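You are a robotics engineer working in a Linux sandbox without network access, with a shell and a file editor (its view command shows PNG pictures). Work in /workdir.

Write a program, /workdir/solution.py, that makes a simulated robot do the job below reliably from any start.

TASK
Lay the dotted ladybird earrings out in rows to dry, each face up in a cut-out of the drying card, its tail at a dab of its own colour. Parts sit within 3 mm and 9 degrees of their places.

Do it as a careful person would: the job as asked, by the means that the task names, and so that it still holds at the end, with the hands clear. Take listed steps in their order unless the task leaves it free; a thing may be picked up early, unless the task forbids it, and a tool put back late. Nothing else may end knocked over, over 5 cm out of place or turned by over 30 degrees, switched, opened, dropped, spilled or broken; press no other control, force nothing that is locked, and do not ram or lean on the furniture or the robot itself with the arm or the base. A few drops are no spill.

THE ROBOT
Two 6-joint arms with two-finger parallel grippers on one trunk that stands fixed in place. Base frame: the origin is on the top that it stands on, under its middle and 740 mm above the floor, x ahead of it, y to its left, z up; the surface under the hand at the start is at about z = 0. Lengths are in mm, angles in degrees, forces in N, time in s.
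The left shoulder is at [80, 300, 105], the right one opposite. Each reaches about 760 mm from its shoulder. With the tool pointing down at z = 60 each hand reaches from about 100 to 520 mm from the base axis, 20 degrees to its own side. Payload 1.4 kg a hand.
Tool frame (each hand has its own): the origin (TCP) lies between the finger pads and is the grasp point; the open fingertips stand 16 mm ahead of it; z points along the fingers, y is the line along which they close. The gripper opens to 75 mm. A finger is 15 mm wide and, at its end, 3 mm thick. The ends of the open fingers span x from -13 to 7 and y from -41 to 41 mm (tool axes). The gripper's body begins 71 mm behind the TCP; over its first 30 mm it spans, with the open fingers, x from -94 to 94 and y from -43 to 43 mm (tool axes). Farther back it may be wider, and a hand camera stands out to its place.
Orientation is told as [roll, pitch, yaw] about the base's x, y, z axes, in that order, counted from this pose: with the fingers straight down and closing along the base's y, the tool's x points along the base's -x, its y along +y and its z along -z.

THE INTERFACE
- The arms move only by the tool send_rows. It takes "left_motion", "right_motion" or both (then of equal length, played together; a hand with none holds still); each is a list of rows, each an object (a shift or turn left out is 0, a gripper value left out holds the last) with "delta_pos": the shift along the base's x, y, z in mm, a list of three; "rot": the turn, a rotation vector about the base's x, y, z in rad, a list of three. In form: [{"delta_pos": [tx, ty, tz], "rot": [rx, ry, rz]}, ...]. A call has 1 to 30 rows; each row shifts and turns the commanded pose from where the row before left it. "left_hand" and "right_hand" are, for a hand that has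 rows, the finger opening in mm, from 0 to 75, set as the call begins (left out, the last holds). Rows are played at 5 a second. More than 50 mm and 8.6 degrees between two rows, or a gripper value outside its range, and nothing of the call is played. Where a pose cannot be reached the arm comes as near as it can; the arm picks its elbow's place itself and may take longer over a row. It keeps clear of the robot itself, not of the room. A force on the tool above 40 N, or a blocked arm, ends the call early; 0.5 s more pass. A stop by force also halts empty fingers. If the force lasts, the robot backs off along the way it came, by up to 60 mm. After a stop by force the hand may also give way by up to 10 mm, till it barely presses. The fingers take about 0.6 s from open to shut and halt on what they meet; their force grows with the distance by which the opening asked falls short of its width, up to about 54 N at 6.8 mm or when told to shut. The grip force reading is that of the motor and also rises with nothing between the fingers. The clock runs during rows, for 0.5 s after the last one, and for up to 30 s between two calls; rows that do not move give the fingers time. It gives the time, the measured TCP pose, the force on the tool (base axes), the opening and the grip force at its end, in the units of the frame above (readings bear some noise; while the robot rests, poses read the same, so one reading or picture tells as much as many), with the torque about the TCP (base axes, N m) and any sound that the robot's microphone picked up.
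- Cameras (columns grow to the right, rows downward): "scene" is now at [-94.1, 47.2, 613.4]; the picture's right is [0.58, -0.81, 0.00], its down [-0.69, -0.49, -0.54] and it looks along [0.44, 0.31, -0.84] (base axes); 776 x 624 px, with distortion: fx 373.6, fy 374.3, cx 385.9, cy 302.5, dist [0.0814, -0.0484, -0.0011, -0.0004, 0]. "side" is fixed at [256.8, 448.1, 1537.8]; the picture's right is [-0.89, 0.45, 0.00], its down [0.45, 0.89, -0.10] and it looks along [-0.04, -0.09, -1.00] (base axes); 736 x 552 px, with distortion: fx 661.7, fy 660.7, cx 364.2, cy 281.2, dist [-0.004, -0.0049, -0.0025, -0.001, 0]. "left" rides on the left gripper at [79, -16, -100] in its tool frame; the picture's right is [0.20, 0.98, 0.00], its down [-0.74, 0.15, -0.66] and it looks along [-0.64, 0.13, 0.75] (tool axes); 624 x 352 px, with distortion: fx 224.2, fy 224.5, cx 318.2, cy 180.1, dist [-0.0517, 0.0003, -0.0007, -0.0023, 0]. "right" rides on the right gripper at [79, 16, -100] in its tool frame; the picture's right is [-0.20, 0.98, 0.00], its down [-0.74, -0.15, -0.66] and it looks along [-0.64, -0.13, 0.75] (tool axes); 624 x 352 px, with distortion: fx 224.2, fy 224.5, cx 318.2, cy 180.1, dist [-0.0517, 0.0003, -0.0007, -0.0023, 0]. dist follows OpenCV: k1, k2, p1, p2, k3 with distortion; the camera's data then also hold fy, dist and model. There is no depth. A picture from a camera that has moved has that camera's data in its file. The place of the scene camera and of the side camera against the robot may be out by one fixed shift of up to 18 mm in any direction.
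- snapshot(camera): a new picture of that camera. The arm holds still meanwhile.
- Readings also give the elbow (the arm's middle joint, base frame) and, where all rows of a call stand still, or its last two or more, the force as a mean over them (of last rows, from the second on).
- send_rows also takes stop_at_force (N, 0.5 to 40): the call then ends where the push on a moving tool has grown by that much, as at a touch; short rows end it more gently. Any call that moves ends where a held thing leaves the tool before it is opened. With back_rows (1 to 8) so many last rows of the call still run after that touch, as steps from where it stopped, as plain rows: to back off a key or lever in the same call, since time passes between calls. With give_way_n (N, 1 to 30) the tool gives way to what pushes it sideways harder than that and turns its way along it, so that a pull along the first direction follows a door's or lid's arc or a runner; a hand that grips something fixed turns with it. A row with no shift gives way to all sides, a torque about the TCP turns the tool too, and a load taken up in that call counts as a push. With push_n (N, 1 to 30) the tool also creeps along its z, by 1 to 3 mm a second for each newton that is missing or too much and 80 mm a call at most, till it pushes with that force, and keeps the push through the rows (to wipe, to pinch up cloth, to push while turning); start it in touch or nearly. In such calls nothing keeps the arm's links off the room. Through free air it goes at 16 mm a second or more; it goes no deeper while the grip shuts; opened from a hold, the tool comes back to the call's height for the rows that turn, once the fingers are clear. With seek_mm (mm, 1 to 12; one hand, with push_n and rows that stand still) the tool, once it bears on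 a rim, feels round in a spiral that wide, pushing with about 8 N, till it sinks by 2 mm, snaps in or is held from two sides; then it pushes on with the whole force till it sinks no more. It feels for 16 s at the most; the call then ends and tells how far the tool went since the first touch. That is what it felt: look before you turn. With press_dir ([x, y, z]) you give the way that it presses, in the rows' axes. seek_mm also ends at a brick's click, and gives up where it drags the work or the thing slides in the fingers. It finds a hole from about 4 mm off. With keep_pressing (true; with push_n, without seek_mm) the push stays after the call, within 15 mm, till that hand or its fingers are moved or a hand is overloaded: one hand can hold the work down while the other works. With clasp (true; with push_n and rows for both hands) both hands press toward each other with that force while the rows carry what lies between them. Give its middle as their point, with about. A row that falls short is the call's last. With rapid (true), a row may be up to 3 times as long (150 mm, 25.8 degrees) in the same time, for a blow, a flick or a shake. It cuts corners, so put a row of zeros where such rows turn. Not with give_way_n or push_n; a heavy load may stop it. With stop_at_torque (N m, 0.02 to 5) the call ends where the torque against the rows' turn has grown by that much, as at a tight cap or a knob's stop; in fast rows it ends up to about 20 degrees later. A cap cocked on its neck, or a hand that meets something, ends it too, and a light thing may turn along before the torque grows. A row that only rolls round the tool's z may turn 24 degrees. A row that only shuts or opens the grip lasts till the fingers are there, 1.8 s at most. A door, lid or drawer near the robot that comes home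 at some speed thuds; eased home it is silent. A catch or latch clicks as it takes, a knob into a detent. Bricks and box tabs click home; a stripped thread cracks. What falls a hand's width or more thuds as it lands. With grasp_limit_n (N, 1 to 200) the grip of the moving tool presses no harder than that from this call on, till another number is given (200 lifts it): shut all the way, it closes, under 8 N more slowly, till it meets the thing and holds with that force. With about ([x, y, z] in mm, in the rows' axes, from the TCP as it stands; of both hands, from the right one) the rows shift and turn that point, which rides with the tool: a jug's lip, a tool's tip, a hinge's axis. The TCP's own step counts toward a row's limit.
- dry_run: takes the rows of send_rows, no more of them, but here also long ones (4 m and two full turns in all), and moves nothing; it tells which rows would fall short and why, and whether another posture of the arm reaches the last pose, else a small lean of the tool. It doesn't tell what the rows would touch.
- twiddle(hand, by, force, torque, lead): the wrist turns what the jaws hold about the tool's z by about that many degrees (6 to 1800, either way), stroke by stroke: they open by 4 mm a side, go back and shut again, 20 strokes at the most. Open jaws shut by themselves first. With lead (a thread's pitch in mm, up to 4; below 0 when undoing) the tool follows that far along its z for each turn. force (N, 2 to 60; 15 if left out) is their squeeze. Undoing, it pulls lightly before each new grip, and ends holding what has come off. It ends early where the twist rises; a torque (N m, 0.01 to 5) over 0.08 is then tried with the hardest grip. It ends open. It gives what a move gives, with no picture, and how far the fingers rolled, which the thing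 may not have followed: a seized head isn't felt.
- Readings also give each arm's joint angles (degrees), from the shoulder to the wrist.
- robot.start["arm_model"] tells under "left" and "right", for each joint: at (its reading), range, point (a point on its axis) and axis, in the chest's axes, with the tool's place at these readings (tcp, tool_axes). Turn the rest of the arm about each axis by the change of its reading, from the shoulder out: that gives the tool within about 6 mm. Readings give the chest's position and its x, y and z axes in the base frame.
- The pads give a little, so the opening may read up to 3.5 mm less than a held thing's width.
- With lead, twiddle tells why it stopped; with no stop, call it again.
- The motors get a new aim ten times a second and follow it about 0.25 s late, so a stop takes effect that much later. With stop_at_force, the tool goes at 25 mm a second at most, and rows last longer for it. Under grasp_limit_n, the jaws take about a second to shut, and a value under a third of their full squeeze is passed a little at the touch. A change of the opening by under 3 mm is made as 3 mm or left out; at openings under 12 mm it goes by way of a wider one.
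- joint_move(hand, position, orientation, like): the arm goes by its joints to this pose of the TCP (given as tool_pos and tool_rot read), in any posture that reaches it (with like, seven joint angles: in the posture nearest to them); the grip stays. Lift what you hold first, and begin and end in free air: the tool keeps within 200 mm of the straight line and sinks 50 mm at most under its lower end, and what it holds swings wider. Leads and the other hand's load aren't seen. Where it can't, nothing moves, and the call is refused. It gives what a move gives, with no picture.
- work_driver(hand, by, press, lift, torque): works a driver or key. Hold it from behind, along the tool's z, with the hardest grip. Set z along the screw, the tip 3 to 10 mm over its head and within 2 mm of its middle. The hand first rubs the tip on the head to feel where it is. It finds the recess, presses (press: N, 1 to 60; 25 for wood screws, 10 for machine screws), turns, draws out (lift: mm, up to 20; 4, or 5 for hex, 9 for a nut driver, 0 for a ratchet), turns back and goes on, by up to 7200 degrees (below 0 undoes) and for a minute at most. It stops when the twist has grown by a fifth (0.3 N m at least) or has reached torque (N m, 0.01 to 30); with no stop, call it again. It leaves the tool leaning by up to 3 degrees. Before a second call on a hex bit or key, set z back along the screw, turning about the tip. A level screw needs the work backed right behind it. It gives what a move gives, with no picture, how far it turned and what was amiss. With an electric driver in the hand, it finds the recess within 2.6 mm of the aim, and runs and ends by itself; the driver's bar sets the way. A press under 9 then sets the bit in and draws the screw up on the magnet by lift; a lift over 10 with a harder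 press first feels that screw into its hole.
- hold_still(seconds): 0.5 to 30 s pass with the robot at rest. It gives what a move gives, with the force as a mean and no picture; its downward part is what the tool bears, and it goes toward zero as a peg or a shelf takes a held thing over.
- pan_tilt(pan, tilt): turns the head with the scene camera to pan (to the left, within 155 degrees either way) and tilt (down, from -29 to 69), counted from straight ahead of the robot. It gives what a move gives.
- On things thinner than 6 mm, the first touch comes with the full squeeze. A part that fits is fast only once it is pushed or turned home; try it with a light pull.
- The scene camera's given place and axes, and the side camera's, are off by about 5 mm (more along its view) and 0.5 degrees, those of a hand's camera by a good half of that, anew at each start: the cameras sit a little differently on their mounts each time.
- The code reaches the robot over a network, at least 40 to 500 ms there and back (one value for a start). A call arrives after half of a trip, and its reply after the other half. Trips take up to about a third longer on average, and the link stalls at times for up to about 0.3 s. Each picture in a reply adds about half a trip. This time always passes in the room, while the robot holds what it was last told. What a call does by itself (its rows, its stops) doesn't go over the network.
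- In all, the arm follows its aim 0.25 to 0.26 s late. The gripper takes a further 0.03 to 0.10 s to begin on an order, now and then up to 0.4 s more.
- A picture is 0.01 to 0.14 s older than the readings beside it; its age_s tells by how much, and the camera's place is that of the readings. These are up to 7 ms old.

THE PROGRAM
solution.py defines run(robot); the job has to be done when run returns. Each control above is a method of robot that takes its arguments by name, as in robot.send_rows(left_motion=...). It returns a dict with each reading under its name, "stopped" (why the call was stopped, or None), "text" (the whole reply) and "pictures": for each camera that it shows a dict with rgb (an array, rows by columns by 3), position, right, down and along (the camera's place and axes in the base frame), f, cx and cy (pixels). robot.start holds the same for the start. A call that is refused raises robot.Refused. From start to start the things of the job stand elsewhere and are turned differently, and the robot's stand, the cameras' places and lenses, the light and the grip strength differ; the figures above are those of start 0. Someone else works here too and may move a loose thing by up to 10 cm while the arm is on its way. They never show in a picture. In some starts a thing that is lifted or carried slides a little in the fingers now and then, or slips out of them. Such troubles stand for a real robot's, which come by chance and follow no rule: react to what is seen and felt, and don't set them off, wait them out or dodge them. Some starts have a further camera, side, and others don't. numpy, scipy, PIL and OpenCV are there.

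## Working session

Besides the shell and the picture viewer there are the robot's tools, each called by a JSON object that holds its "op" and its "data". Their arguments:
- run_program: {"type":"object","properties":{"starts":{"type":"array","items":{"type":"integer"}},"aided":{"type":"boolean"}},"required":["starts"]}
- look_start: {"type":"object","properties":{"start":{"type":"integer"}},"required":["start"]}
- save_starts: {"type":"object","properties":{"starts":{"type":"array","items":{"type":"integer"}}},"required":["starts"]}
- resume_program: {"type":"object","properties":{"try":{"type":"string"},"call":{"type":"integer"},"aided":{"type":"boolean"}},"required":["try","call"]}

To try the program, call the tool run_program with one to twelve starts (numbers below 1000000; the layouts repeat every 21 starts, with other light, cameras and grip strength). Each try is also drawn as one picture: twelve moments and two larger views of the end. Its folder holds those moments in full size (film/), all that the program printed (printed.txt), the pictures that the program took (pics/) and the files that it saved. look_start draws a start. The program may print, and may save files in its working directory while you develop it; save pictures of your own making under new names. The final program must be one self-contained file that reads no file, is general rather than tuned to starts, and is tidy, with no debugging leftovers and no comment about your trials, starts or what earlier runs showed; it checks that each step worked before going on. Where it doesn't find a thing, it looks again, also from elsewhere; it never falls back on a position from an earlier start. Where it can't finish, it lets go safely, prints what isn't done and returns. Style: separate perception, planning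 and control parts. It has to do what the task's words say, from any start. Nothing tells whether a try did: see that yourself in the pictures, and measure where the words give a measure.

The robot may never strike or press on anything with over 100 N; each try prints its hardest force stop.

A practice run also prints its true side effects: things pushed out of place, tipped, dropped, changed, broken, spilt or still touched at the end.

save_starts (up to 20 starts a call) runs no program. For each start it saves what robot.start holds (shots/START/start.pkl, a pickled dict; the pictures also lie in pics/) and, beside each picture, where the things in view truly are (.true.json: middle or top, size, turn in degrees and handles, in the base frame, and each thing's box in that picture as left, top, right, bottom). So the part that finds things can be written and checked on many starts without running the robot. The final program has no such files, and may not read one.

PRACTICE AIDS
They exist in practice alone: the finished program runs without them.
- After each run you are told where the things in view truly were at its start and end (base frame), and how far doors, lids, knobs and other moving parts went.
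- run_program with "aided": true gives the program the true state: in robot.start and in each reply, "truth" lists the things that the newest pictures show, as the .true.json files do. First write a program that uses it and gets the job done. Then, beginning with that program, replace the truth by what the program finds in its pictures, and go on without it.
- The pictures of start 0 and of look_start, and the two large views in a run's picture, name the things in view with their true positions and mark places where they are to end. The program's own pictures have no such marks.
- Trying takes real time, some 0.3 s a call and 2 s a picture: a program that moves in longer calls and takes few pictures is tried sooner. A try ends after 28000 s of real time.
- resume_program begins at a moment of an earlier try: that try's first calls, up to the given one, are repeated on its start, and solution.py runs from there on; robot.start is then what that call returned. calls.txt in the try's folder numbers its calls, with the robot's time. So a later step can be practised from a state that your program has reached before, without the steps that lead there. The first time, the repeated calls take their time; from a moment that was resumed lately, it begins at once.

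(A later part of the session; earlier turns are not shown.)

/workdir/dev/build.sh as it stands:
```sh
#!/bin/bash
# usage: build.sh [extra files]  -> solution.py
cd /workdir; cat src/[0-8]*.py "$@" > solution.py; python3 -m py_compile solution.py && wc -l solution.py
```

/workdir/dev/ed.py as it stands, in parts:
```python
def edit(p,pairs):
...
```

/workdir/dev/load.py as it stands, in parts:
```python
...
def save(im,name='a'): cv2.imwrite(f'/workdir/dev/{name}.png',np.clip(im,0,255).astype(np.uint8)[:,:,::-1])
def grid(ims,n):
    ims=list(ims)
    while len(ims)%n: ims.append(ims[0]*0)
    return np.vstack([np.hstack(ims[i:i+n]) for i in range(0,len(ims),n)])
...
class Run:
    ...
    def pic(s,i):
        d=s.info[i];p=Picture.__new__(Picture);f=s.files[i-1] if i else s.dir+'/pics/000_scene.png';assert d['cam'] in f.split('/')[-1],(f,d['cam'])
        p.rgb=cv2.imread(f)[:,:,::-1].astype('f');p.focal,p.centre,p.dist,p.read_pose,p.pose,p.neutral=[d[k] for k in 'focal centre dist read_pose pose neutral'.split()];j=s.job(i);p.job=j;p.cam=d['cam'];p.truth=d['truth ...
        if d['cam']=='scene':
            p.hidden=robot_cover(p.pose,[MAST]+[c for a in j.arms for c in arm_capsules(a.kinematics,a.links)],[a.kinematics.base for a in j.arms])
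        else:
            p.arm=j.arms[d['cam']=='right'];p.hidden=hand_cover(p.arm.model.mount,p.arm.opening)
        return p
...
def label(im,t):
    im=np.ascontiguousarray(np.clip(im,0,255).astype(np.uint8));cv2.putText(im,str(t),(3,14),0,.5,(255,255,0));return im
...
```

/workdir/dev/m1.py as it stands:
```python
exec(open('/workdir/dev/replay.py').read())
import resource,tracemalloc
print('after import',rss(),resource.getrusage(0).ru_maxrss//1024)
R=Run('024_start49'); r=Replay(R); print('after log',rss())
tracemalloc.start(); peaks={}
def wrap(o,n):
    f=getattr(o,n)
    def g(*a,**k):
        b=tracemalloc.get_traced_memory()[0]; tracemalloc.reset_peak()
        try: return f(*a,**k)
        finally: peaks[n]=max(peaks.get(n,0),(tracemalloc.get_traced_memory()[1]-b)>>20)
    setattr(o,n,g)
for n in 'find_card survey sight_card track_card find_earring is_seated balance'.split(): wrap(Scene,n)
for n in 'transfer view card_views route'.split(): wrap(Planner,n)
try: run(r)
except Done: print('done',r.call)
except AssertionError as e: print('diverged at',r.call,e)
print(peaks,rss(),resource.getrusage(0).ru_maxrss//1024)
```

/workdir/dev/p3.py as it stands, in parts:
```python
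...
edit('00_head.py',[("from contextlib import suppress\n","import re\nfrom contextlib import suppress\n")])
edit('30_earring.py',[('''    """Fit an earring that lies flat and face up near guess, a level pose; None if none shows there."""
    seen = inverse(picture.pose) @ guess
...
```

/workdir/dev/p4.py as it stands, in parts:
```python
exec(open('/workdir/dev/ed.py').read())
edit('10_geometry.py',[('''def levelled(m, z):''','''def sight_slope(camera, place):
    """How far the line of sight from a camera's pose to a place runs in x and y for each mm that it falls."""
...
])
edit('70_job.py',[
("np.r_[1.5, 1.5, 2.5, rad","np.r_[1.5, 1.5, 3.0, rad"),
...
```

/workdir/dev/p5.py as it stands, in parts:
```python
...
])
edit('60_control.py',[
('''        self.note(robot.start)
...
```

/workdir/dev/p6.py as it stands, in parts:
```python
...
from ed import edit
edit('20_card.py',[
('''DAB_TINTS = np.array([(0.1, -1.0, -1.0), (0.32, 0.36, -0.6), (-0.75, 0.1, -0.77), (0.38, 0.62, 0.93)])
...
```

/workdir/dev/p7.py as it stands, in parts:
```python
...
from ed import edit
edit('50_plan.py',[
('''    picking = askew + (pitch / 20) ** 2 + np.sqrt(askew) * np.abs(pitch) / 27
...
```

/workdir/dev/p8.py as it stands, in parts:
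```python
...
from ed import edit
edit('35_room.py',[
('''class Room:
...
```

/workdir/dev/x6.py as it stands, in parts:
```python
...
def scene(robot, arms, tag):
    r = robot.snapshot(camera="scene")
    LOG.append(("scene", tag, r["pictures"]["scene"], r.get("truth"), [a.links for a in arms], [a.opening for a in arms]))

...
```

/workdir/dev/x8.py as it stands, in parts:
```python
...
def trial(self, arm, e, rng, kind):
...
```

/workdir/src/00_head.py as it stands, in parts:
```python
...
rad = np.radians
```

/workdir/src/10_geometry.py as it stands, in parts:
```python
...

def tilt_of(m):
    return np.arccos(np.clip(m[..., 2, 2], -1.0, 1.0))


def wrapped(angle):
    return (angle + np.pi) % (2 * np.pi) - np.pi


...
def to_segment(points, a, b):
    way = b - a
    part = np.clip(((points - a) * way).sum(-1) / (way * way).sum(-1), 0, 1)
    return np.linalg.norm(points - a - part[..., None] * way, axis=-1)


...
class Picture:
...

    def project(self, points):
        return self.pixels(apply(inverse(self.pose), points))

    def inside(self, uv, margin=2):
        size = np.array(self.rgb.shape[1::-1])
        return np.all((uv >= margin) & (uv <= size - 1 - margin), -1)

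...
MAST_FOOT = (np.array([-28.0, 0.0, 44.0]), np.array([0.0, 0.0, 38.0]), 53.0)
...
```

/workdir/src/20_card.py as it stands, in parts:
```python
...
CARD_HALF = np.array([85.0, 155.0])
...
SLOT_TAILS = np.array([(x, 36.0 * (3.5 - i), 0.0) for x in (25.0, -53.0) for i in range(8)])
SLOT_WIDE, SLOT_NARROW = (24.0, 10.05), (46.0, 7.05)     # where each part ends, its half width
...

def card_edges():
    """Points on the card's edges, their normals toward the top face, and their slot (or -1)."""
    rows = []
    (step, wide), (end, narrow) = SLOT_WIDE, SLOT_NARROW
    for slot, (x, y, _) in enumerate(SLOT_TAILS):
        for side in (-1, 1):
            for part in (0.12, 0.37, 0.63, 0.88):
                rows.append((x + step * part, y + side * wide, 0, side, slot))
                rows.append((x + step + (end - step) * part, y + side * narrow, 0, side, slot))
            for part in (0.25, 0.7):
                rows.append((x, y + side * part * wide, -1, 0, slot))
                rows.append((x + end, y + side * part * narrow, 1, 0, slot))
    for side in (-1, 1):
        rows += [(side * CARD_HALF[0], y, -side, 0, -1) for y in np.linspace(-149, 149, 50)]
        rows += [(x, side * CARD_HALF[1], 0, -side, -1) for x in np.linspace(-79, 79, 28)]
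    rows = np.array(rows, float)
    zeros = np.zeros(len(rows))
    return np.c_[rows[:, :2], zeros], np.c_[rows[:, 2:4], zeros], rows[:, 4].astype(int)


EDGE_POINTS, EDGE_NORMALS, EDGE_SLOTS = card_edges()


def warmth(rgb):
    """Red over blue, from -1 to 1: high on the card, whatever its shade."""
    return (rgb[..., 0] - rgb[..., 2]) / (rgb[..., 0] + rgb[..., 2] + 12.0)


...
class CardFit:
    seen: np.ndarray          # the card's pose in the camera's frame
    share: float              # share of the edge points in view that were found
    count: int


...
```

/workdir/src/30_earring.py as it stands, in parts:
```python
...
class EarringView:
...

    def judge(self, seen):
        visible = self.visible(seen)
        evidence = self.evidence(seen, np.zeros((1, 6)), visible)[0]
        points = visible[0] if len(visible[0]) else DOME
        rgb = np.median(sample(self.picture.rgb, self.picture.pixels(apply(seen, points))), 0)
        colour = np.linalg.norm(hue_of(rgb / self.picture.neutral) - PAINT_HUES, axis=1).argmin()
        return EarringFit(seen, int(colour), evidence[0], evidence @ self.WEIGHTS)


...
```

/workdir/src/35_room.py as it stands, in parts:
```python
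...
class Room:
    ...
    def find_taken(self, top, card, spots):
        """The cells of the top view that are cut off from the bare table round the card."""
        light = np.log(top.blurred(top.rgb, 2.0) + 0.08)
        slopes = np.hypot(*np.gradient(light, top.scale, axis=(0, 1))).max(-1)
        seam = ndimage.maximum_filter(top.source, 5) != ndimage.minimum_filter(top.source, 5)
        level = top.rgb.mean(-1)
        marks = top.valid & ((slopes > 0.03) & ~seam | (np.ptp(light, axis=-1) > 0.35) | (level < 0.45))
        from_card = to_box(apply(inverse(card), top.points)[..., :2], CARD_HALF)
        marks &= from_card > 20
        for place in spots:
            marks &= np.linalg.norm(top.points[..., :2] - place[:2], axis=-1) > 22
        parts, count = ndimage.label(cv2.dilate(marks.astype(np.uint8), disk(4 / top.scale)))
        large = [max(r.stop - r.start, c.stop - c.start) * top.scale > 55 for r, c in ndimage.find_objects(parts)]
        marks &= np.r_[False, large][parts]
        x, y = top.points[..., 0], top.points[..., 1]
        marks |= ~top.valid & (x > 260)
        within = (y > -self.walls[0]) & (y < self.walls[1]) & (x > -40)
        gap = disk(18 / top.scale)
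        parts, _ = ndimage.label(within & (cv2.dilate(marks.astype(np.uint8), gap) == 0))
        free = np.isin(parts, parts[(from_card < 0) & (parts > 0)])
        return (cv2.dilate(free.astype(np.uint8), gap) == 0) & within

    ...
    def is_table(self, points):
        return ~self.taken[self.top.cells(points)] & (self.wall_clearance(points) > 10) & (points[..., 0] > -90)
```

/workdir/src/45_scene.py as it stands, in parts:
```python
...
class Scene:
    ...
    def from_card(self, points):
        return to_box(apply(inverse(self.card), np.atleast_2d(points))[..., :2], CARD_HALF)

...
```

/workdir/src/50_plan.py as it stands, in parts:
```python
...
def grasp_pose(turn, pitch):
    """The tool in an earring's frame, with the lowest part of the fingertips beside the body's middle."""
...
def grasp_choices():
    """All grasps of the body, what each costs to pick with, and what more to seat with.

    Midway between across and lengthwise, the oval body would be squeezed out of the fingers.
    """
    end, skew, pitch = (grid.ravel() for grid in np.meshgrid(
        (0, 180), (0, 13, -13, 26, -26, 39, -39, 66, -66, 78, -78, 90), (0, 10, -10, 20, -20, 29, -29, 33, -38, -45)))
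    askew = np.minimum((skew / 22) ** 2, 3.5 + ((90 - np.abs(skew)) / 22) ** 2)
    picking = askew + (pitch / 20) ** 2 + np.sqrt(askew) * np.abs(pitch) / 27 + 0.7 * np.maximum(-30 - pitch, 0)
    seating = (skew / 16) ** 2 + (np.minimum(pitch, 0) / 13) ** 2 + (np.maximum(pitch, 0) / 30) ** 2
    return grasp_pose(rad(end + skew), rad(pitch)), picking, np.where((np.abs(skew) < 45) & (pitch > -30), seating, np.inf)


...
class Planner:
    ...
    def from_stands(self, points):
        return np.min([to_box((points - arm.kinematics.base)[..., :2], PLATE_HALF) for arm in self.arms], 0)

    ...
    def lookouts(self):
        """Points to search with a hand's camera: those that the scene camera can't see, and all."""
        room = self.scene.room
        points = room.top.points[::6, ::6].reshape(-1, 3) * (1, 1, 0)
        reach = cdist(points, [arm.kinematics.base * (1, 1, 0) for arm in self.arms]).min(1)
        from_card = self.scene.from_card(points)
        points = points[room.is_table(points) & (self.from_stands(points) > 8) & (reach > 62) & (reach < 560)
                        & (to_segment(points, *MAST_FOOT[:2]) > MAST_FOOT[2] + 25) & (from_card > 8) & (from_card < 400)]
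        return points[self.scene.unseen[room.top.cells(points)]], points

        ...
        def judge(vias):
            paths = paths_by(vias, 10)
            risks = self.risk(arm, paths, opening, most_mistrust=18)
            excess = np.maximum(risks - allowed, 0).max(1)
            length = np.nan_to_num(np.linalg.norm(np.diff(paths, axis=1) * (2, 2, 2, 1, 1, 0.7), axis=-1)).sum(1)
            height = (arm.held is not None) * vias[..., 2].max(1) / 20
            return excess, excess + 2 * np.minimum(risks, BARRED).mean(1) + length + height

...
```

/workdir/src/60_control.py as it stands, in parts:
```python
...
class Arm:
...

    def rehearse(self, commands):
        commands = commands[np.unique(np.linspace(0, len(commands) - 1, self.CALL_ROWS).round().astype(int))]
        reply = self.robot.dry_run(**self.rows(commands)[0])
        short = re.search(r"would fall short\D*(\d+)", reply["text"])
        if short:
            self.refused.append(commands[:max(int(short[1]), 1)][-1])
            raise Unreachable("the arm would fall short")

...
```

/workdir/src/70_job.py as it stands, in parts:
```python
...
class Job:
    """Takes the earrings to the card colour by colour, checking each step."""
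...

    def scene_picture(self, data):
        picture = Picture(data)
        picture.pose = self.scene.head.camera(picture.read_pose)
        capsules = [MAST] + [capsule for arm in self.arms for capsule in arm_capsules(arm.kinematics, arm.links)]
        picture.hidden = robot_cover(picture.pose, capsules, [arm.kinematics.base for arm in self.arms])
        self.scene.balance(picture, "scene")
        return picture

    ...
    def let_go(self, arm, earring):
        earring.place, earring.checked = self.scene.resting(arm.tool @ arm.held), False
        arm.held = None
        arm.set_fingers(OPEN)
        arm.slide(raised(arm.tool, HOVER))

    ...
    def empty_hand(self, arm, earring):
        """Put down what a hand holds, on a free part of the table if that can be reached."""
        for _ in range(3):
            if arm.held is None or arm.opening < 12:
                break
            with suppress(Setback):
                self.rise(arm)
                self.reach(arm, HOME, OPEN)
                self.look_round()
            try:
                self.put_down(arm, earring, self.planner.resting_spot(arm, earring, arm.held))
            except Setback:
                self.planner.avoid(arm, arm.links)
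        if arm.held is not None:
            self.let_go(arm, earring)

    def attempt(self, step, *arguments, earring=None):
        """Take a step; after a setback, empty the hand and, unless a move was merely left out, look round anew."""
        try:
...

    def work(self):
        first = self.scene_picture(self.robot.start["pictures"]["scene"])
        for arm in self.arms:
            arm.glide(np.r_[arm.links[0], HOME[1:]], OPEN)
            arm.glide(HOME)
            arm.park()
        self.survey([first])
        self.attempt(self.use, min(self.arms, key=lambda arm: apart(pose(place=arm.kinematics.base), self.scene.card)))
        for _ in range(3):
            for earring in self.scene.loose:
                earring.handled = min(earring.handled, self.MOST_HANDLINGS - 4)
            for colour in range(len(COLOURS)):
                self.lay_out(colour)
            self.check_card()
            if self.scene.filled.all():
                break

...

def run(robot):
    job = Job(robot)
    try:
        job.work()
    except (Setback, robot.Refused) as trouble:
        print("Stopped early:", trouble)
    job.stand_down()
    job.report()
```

```bash
cd /workdir; t(){ echo "=== $1 $2"; grep -B$3 -A$4 -m${5:-1} "$2" runs/024_start$1/trace.txt | cut -c1-200; }; t 46 "no safe view" 5 1; t 46 "is_seated -> False" 3 14; t 56 "doesn't come" 8 12; t 52 "slid in" 7 3 2; t 43 "slid in" 7 3; t 61 "slid in" 7 3; t 45 "didn't close" 6 8; t 52 "is_seated -> False" 6 8
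```

```text
=== 46 no safe view
 374 p112   594s     card (233 79 10 92°) dabs rryyggwwggwwrryy walls [  inf 527.5] loose 16 g242,-460 g242,-382 g295,200 g425,-150 g152,-58 g250,395 w392,455 r272,-425 w432,28 w250,-168 y295,-378 w21
 379 p113   608s    find_earring -> False yellow(295 -378 0 0°) h0 0.4s
 382 p114   610s    find_earring -> False yellow(295 -378 0 0°) h0 0.5s
 382 p114   610s    scan [ 295. -378.    0.] []
 382 p114   610s   inspect yellow(240 -880 0 0°) h0
 382 p114   610s    ! inspect Unreachable('there is no safe view of that place')
 382 p114   610s   empty_hand right yellow(240 -880 0 0°) h1
=== 46 is_seated -> False
 778 p232  1285s   is_seated -> True slot 2 par 0.68 0.18 [[ 0.56 -0.05 13.56 -0.83]]
 778 p232  1285s   is_seated -> True slot 3 par 0.79 0.44 [[ 0.56 -0.27 13.99  0.36]]
 781 p233  1288s   is_seated -> True slot 4 par 0.66 0.05 [[ 0.56 -0.05 12.87 -0.84]]
 781 p233  1288s   is_seated -> False slot 5 par 0.19 0.28 [[ 0.56 -0.27 13.67 -1.08]]
 785 p234  1297s   is_seated -> True slot 6 par 0.72 -0.22 [[-0.41  0.11 14.09  0.04]]
 785 p234  1297s   is_seated -> True slot 7 par 0.00 -0.00 [[-0.41 -0.11 13.44 -0.07]]
 789 p235  1306s   is_seated -> True slot 7 par 0.82 -0.20 [[ 0.59  0.01 13.38 -0.68]]
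 792 p236  1311s   is_seated -> True slot 8 par 0.72 0.30 [[ 0.58  0.17 13.61 -0.66]]
 792 p236  1311s   is_seated -> True slot 9 par 0.16 0.04 [[ 0.58 -0.03 13.53 -1.19]]
 795 p237  1318s   is_seated -> True slot 9 par 0.76 0.27 [[-0.39  0.1  13.17 -0.86]]
 795 p237  1318s   is_seated -> True slot 10 par 0.71 0.12 [[-0.39 -0.12 12.67 -1.06]]
 799 p238  1328s   is_seated -> True slot 11 par 0.66 -0.03 [[ 0.54 -0.05 12.98  0.06]]
 799 p238  1328s   is_seated -> True slot 12 par 0.00 0.00 [[ 0.54 -0.27 12.78  0.87]]
 803 p239  1337s   is_seated -> True slot 12 par 0.73 0.27 [[-0.41  0.11 12.42  0.73]]
 803 p239  1337s   is_seated -> True slot 13 par 0.70 0.31 [[-0.41 -0.11 13.26  0.03]]
 807 p240  1346s   is_seated -> True slot 14 par 0.66 0.18 [[ 0.54 -0.06 13.51 -0.69]]
 807 p240  1346s   is_seated -> True slot 15 par 0.68 0.33 [[ 0.54 -0.28 13.41 -0.07]]
 807 p240  1346s  lay_out 0
=== 56 doesn't come
 311 p 87   495s   inspect green(108 168 0 0°) h0
 314 p 88   499s    find_earring -> True green(105 168 0 170°)c h0 0.2s
 314 p 88   499s   transfer -> T[left g(167,10) cost 1.9 slot 8 spot False] 0.1s
 317 p 89   502s   find_earring -> True green(105 168 0 170°)c h0 0.2s
 317 p 89   502s   pick left green(105 168 0 170°) h1 (0 -0 17 -13°)
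 319 p 89   505s    settle 0 [ 0.38 -0.61 -0.25 -0.31 -0.25  0.02] [ 0.38 -0.61 -0.25 -0.31 -0.25  0.02]
 325 p 91   513s   seat left green(105 168 0 170°) h1 8
 360 p107   543s    settle 14 [-1.98 -1.7  -1.39 -0.93  0.73  0.07] [-0.82  0.58 -0.06 -0.54  0.26 -0.1 ]
 360 p107   543s    ! seat Setback("the earring doesn't come to its cut-out")
 360 p107   543s   empty_hand left green(105 168 0 170°) h2
 364 p107   553s    look_round
 370 p110   559s    put_down left green(105 168 0 170°) h2 (180 140 0 120°)
 378 p110   577s   survey
 382 p110   587s    look_round
 388 p113   593s    card (259 347 10 0°) dabs rryyggwwggwwrryy walls [ inf 820.] loose 9 w485,698 g180,141 g395,22 g270,695 w428,82 w430,122 w212,570 g50,480 g217,473
 388 p113   593s   inspect green(50 480 0 0°) h0
 393 p114   607s    find_earring -> True green(48 478 0 -54°)c h0 0.2s
 393 p114   607s   transfer -> T[left g(167,10) cost 2.9 slot 9 spot False] 0.1s
 396 p115   613s   find_earring -> True green(49 478 0 -54°)c h0 0.2s
 396 p115   613s   pick left green(49 478 0 -54°) h1 (0 -0 17 -13°)
 398 p115   617s    settle 0 [-0.16 -0.01  0.41  0.04  0.16 -0.23] [-0.16 -0.01  0.41  0.04  0.16 -0.23]
=== 52 slid in
 334 p 95   586s    find_earring -> True green(114 192 0 -72°)c h0 0.2s
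 334 p 95   586s   transfer -> T[left g(26,20) cost 9.3 slot 9 spot False] 0.3s
 337 p 96   589s   find_earring -> True green(115 191 0 -72°)c h0 0.2s
 337 p 96   589s   pick left green(115 191 0 -72°) h1 (1 1 17 -154°)
 340 p 96   595s    settle 1 [-2.99 -0.37  0.   -0.07  0.66 -0.08] [ 0.19 -0.44 -0.25  0.06 -0.3  -0.11]
 346 p 98   603s   seat left green(115 191 0 -72°) h1 9
 349 p 99   610s    held change [-1.49 -0.81 -0.    0.    0.   15.4 ]
 349 p 99   610s    ! seat Setback('the earring has slid in the fingers')
 349 p 99   610s   empty_hand left green(115 191 0 -72°) h2
 351 p 99   616s    look_round
 357 p102   622s    put_down left green(115 191 0 -72°) h2 (240 200 0 -168°)
--
 524 p152   946s    find_earring -> True white(350 293 0 95°)c h0 0.2s
 524 p152   946s   transfer -> T[left g(154,29) cost 13.6 slot 10 spot False] 0.5s
 527 p153   954s   find_earring -> True white(350 291 0 95°)c h0 0.2s
 527 p153   954s   pick left white(350 291 0 95°) h1 (-3 2 17 -26°)
 529 p153   959s    settle 0 [-0.79 -0.41 -0.22 -0.06  0.42  0.16] [-0.79 -0.41 -0.22 -0.06  0.42  0.16]
 535 p155   969s   seat left white(350 291 0 95°) h1 10
 539 p156   983s    held change [  0.79  -0.27  -0.     0.     0.   -20.22]
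 539 p156   983s    ! seat Setback('the earring has slid in the fingers')
 539 p156   983s   empty_hand left white(350 291 0 95°) h2
 542 p156   992s    look_round
 548 p159  1000s    put_down left white(350 291 0 95°) h2 (200 200 0 -72°)
=== 43 slid in
 614 p186  1229s    card (254 63 10 -2°) dabs rryyggwwggwwrryy walls [  inf 527.5] loose 5 g240,-458 w358,268 w412,370 w397,2 w130,445
 616 p186  1242s   transfer -> T[left g(26,29) cost 10.2 slot 11 spot False] 0.1s
 620 p187  1252s   find_earring -> True white(398 1 0 179°)c h0 0.2s
 620 p187  1252s   pick left white(398 1 0 179°) h1 (3 2 17 -154°)
 622 p187  1257s    settle 0 [-0.71  0.99  2.94  0.42  0.24 -0.05] [-0.71  0.99  2.94  0.42  0.24 -0.05]
 628 p189  1268s   seat left white(398 1 0 179°) h1 11
 635 p191  1284s    held change [ 0.12  0.07  0.   -0.   -0.    5.83]
 635 p191  1284s    ! seat Setback('the earring has slid in the fingers')
 635 p191  1284s   empty_hand left white(398 1 0 179°) h2
 638 p191  1293s    look_round
 644 p194  1302s    put_down left white(398 1 0 179°) h2 (220 280 0 -144°)
=== 61 slid in
 343 p 99   661s     card (232 -40 10 -10°) dabs rryyggwwggwwrryy walls [  inf 427.5] loose 11 g288,295 g62,62 w390,288 g498,-290 g55,-138 y359,185 y262,358 y185,268 w385,125 w362,-322 w415,-242
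 345 p 99   672s   transfer -> T[left g(-0,-20) cost 4.5 slot 2 spot False] 0.1s
 348 p100   676s   find_earring -> True yellow(358 187 0 -29°)c h0 0.2s
 348 p100   676s   pick left yellow(358 187 0 -29°) h1 (-1 0 17 180°)
 350 p100   680s    settle 0 [-1.09  0.86 -1.69  0.03  0.35 -0.2 ] [-1.09  0.86 -1.69  0.03  0.35 -0.2 ]
 356 p102   690s   seat left yellow(358 187 0 -29°) h1 2
 362 p104   698s    held change None
 362 p104   698s    ! seat Setback('the earring has slid in the fingers')
 362 p104   698s   empty_hand left yellow(358 187 0 -29°) h2
 365 p104   707s    look_round
 371 p107   715s    put_down left yellow(358 187 0 -29°) h2 (220 180 0 -72°)
=== 45 didn't close
 256 p 72   512s   inspect yellow(402 375 0 0°) h0
 259 p 73   519s    find_earring -> True yellow(402 374 0 16°)c h0 0.2s
 259 p 73   519s   transfer -> T[left g(13,-10) cost 4.9 slot 2 spot False] 0.1s
 262 p 74   524s   find_earring -> True yellow(403 374 0 16°)c h0 0.2s
 262 p 74   524s   pick left yellow(403 374 0 16°) h1 (0 0 17 -167°)
 264 p 74   529s    settle 0 [-0.7   0.38  0.98 -0.13 -0.03 -0.01] [-0.7   0.38  0.98 -0.13 -0.03 -0.01]
 268 p 75   535s    ! pick Setback("the fingers didn't close on the earring")
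 268 p 75   535s   empty_hand left yellow(403 374 0 16°) h2
 270 p 75   540s   survey
 274 p 75   554s    look_round
 280 p 78   562s    card (276 168 10 0°) dabs rryyggwwggwwrryy walls [430.  632.5] loose 16 g252,-352 g252,-272 g118,135 g242,465 g425,-92 r282,-312 g142,268 y310,-272 y402,374 w352,435 y412,550 w418,
 280 p 78   562s   inspect yellow(402 374 0 16°) h2
 285 p 79   578s    find_earring -> False yellow(402 374 0 16°) h2 0.2s
 288 p 80   584s    find_earring -> False yellow(402 374 0 16°) h2 0.2s
 288 p 80   584s    scan [402. 374.   0.] []
=== 52 is_seated -> False
  68 p 19   147s   find_earring -> True red(68 107 0 -113°)c h0 0.2s
  68 p 19   147s   pick left red(68 107 0 -113°) h1 (-1 0 17 167°)
  70 p 19   151s    settle 0 [ 0.59 -0.32 -0.15  0.06  0.01 -0.37] [ 0.59 -0.32 -0.15  0.06  0.01 -0.37]
  76 p 21   160s   seat left red(68 107 0 -113°) h1 1
  83 p 23   172s    held change [-0.11  0.23 -0.   -0.   -0.    2.81]
  85 p 24   173s    settle 1 [-0.32  0.24  0.38  0.24 -0.29  2.83] [ 0.26  0.39  0.42  0.64 -0.62  0.09]
  88 p 25   179s    is_seated -> False slot 1 par 0.00 0.00 []
  88 p 25   179s   inspect red(238 215 0 0°) h0
  91 p 26   185s    find_earring -> True red(234 215 0 -39°)c h0 0.2s
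  91 p 26   185s   transfer -> T[left g(-0,-0) cost 0.7 slot 0 spot False] 0.1s
  94 p 27   188s   find_earring -> True red(234 216 0 -39°)c h0 0.2s
  94 p 27   188s   pick left red(234 216 0 -39°) h1 (0 0 16 180°)
  96 p 27   192s    settle 0 [-0.21 -1.14  0.35 -0.04  0.1  -0.12] [-0.21 -1.14  0.35 -0.04  0.1  -0.12]
 102 p 29   201s   seat left red(234 216 0 -39°) h1 0
 111 p 32   216s    settle 1 [-1.14  1.12  1.6   0.18  0.03 -0.  ] [-0.04  0.06  1.43 -0.15 -0.29 -0.  ]
```

```bash
cd /workdir; cat > dev/k20.py <<'EOF'
exec(open('/workdir/dev/load.py').read())
ims=[]
for n,ii in (('52',(21,24,25,98,99,155,156)),('61',(102,103,104)),('43',(189,190,191)),('45',(75,)),('46',(233,))):
    R=Run('024_start'+n)
    for i in ii:
        p=R.pic(i); crop=p.rgb[90:230,245:385] if (n,i) not in (('52',25),('46',233)) else p.rgb[20:300,175:455]
        ims.append(label(cv2.resize(crop,(250,250),interpolation=cv2.INTER_CUBIC)*1.4,f'{n} {i} o{p.arm.opening}'))
save(grid(ims,5))
R=Run('024_start56')
for l in R.log:
    if l[0]=='settle' and l[1]==360: print(np.array(l[2])*[1,1,1,57.3,57.3,57.3])
N=[len(l[2])-1 for d in sorted(glob.glob('/workdir/runs/024_*/log.pkl')) for l in pickle.load(open(d,'rb')) if l[0]=='settle']
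print(np.bincount(N))
EOF
python3 dev/k20.py; grep -A12 "lay_out 0" runs/024_start46/trace.txt | tail -16 | cut -c1-200
```

```text
[[-1.98 -1.7  -1.39 -0.93  0.73  0.07]
 [-1.72 -1.31 -1.31 -0.87  0.68  0.08]
 [-1.5  -1.26 -1.13 -0.88  0.63  0.08]
 [-1.25 -0.71 -1.03 -0.75  0.55  0.1 ]
 [-0.98 -0.19 -0.86 -0.63  0.49  0.09]
 [-0.93  0.31 -0.88 -0.75  0.51  0.75]
 [-0.58  0.29 -0.66 -0.77  0.43  0.73]
 [-0.61  0.25 -0.6  -0.73  0.43  0.55]
 [-0.59  0.33 -0.53 -0.72  0.41  0.55]
 [-0.62  0.35 -0.53 -0.72  0.41  0.48]
 [-0.61  0.23 -0.36 -0.6   0.36  0.13]
 [-0.96  0.63 -0.34 -0.6   0.35  0.24]
 [-1.02  0.48 -0.27 -0.53  0.33 -0.11]
 [-1.01  0.56 -0.21 -0.52  0.35 -0.11]
 [-0.82  0.58 -0.06 -0.54  0.26 -0.1 ]]
  95 p 28   166s    find_earring -> True red(325 -44 0 -95°)c h0 0.2s
  95 p 28   166s   transfer -> T[left g(154,-0) cost 5.5 slot 1 spot False] 0.1s
--
 807 p240  1346s  lay_out 0
 807 p240  1346s  lay_out 1
 807 p240  1346s  lay_out 2
 807 p240  1346s   inspect green(286 119 10 92°) h0
 810 p241  1349s    is_seated -> True slot 5 par 0.26 0.28 [[ 0.35 -0.08 13.76 -0.9 ]]
 810 p241  1349s  lay_out 3
 810 p241  1349s  check_card
 813 p242  1353s   is_seated -> True slot 0 par 0.62 0.43 [[ 0.35  0.04 14.14 -0.85]]
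 813 p242  1353s   is_seated -> True slot 1 par 0.64 0.48 [[ 0.35 -0.16 14.25  0.03]]
 817 p243  1362s   is_seated -> True slot 2 par 0.80 0.33 [[-0.4   0.11 13.21 -0.08]]
 817 p243  1362s   is_seated -> True slot 3 par 0.86 0.39 [[-0.4  -0.11 13.63 -0.04]]
 820 p244  1366s   is_seated -> True slot 4 par 0.78 0.13 [[-0.39  0.12 12.8  -0.02]]
 820 p244  1366s   is_seated -> True slot 5 par 0.81 0.17 [[-0.39 -0.11 13.63 -0.3 ]]Traceback (most recent call last):
  File "/workdir/dev/k20.py", line 13, in <module>
    print(np.bincount(N))
          ~~~~~~~~~~~^^^
ValueError: 'list' argument must have no negative elements
```

View /workdir/dev/a.png

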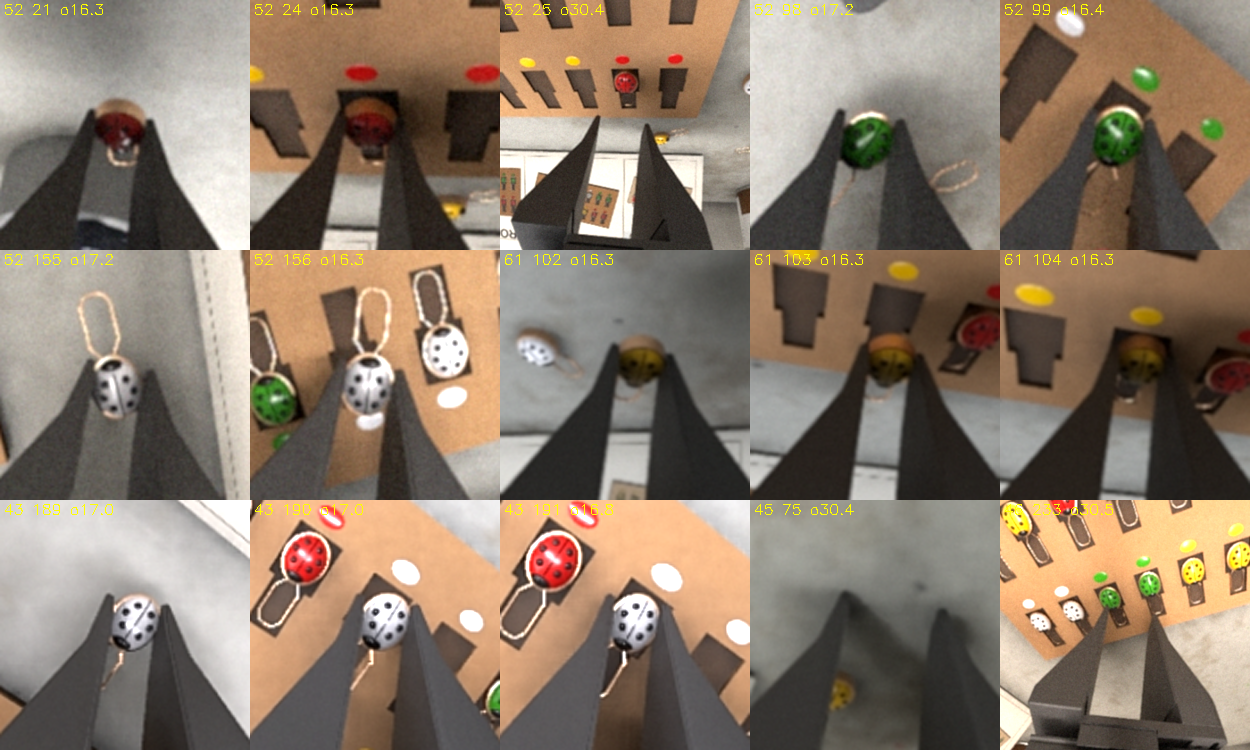

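```bash
cd /workdir; dev/build.sh; cat > dev/lint.py <<'EOF'
import ast,re,collections
s=open('/workdir/solution.py').read(); t=ast.parse(s)
for i,l in enumerate(s.split('\n'),1):
    if len(l)>120 or l!=l.rstrip(): print('long',i,len(l),l.strip()[:70])
loads=collections.Counter()
for n in ast.walk(t):
    if isinstance(n,ast.Name) and isinstance(n.ctx,ast.Load): loads[n.id]+=1
    if isinstance(n,ast.Attribute) and isinstance(n.ctx,ast.Load): loads[n.attr]+=1
for n in ast.walk(t):
    name=None
    if isinstance(n,(ast.FunctionDef,ast.ClassDef)): name=n.name
    if isinstance(n,ast.Name) and isinstance(n.ctx,ast.Store): name=n.id
    if isinstance(n,ast.Attribute) and isinstance(n.ctx,ast.Store): name=n.attr
    if isinstance(n,ast.alias): name=n.asname or n.name
    if name and not loads[name] and not name.startswith('_'): print('unused',name,getattr(n,'lineno',''))
for f in ast.walk(t):
    if isinstance(f,ast.FunctionDef):
        L={n.id for n in ast.walk(f) if isinstance(n,ast.Name) and isinstance(n.ctx,ast.Load)}
        S={n.id for n in ast.walk(f) if isinstance(n,ast.Name) and isinstance(n.ctx,ast.Store)}|{a.arg for a in f.args.args}
        u=S-L-{'_','self'}
        if u: print('local',f.name,u)
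print([ (f.name,f.end_lineno-f.lineno) for f in ast.walk(t) if isinstance(f,ast.FunctionDef) and f.end_lineno-f.lineno>28])
print('no doc',[f.name for f in ast.walk(t) if isinstance(f,(ast.FunctionDef,ast.ClassDef)) and not ast.get_docstring(f) and f.end_lineno-f.lineno>5])
print(re.findall(r'.*(?:open\(|truth|pickle|trial[^s]|start \d|debug|TODO).*',s))
EOF
python3 dev/lint.py
```

```text
2219 solution.py
long 1238 123 return grasp_pose(rad(end + skew), rad(pitch)), picking, np.where((np.
long 1527 121 & (to_segment(points, *MAST_FOOT[:2]) > MAST_FOOT[2] + 25) & (from_car
unused tilt_of 77
unused run 2212
unused project 147
unused EDGE_SLOTS 407
local find_taken {'count'}
[('route', 39)]
no doc ['EarringFit', 'run', '__init__', '__init__', '__init__', 'hidden', '__init__', 'judge', 'hidden', '__init__', '__init__', '__init__', 'rehearse', 'scene_picture', 'park', 'carry_out', 'work', 'judge', 'aim']
['    def reopen(self, slot):', '            self.scene.reopen(slot)', '                scene.reopen(slot)']
```

```bash
cd /workdir; cat > dev/p9.py <<'EOF'
import sys; sys.path.insert(0,'/workdir/dev')
from ed import edit
edit('10_geometry.py',[
(('def tilt_of(m):','def wrapped'),''),
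(('    def project(self, points):','    def inside'),''),
])
edit('20_card.py',[
(('def card_edges():','def warmth'),'''def card_edges():
    """Points on the edges of the card and its cut-outs, and their normals toward the top face."""
    rows = []
    (step, wide), (end, narrow) = SLOT_WIDE, SLOT_NARROW
    for x, y, _ in SLOT_TAILS:
        for side in (-1, 1):
            for part in (0.12, 0.37, 0.63, 0.88):
                rows.append((x + step * part, y + side * wide, 0, side))
                rows.append((x + step + (end - step) * part, y + side * narrow, 0, side))
            for part in (0.25, 0.7):
                rows.append((x, y + side * part * wide, -1, 0))
                rows.append((x + end, y + side * part * narrow, 1, 0))
    for side in (-1, 1):
        rows += [(side * CARD_HALF[0], y, -side, 0) for y in np.linspace(-149, 149, 50)]
        rows += [(x, side * CARD_HALF[1], 0, -side) for x in np.linspace(-79, 79, 28)]
    rows = np.array(rows, float)
    zeros = np.zeros(len(rows))
    return np.c_[rows[:, :2], zeros], np.c_[rows[:, 2:], zeros]


EDGE_POINTS, EDGE_NORMALS = card_edges()


'''),
('''    count: int
''','''    count: int                # their number
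'''),
])
edit('35_room.py',[("parts, count = ndimage.label(cv2","parts, _ = ndimage.label(cv2")])
edit('30_earring.py',[('''    def judge(self, seen):
''','''    def judge(self, seen):
        """How well an earring at this pose matches the picture, and in what colour."""
''')])
edit('50_plan.py',[
('''    return grasp_pose(rad(end + skew), rad(pitch)), picking, np.where((np.abs(skew) < 45) & (pitch > -30), seating, np.inf)
''','''    seating[(np.abs(skew) > 45) | (pitch < -30)] = np.inf
    return grasp_pose(rad(end + skew), rad(pitch)), picking, seating
'''),
('''        from_card = self.scene.from_card(points)
        points = points[room.is_table(points) & (self.from_stands(points) > 8) & (reach > 62) & (reach < 560)
                        & (to_segment(points, *MAST_FOOT[:2]) > MAST_FOOT[2] + 25) & (from_card > 8) & (from_card < 400)]
''','''        from_card, from_mast = self.scene.from_card(points), to_segment(points, *MAST_FOOT[:2]) - MAST_FOOT[2]
        points = points[room.is_table(points) & (self.from_stands(points) > 8) & (from_mast > 25)
                        & (reach > 62) & (reach < 560) & (from_card > 8) & (from_card < 400)]
'''),
])
edit('60_control.py',[('''    def rehearse(self, commands):
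''','''    def rehearse(self, commands):
        """Try these joint commands in a dry run, and note where it refuses them."""
''')])
edit('70_job.py',[
('''    def scene_picture(self, data):
''','''    def scene_picture(self, data):
        """A picture from the scene camera, with its true pose and what the robot hides in it."""
'''),
('''        if arm.held is not None:
            self.let_go(arm, earring)

''','''        if arm.held is not None:
            with suppress(Setback):
                self.let_go(arm, earring)

'''),
('''    def work(self):
''','''    def work(self):
        """Survey the table, lay the colours out in turn and go over the card until it is complete."""
'''),
('''def run(robot):
    job = Job(robot)
    try:
        job.work()
    except (Setback, robot.Refused) as trouble:
        print("Stopped early:", trouble)
''','''def run(robot):
    """Do the job; whatever stops it, end with empty hands and tell what is left undone."""
    job = Job(robot)
    try:
        job.work()
    except Exception as trouble:
        print("Stopped early:", repr(trouble))
'''),
])
EOF
python3 dev/p9.py; dev/build.sh; python3 dev/lint.py; timeout 400 python3 dev/m1.py; grep -h "REPLY send_rows\|SOUND" runs/01[7-9]_*/trace.txt runs/02*/trace.txt | sed 's/^.*REPLY send_rows//; s/[0-9.-]\+/N/g' | cut -c1-110 | sort | uniq -c | sort -rn | head; grep -l "lost\|left the\|leaves\|slipped" runs/0[12]*/trace.txt
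```

```text
2219 solution.py
unused run 2211
[('route', 39)]
no doc ['EarringFit', '__init__', '__init__', '__init__', 'hidden', '__init__', 'hidden', '__init__', '__init__', '__init__', 'park', 'carry_out', 'judge', 'aim']
['    def reopen(self, slot):', '            self.scene.reopen(slot)', '                scene.reopen(slot)']
after import 101 107
after log 103
All earrings lie in their cut-outs.
{'balance': 5, 'find_card': 45, 'survey': 68, 'card_views': 22, 'route': 22, 'sight_card': 40, 'view': 12, 'find_earring': 19, 'transfer': 30, 'track_card': 1, 'is_seated': 13} 198 247
      5  (None, ['left_ft_force: [N, N, N]', 'left_finger_force: N', "left hand out of reach, approached as far as the
      2  (None, ['left_ft_force: [N, N, N]', 'left_finger_force: N', 'right_ft_force: [N, N, N]', 'right_finger_force:
      2  ('stopped in row N (left hand): the arm was blocked (hand on something outside); the commanded pose is now th
      1  ('stopped in row N (right hand): the held thing left the tool; the commanded pose is now the measured one', [
      1  ('stopped in row N (right hand): the force on the tool passed its limit at N N (the readings are from after t
runs/020_start16/trace.txt
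```

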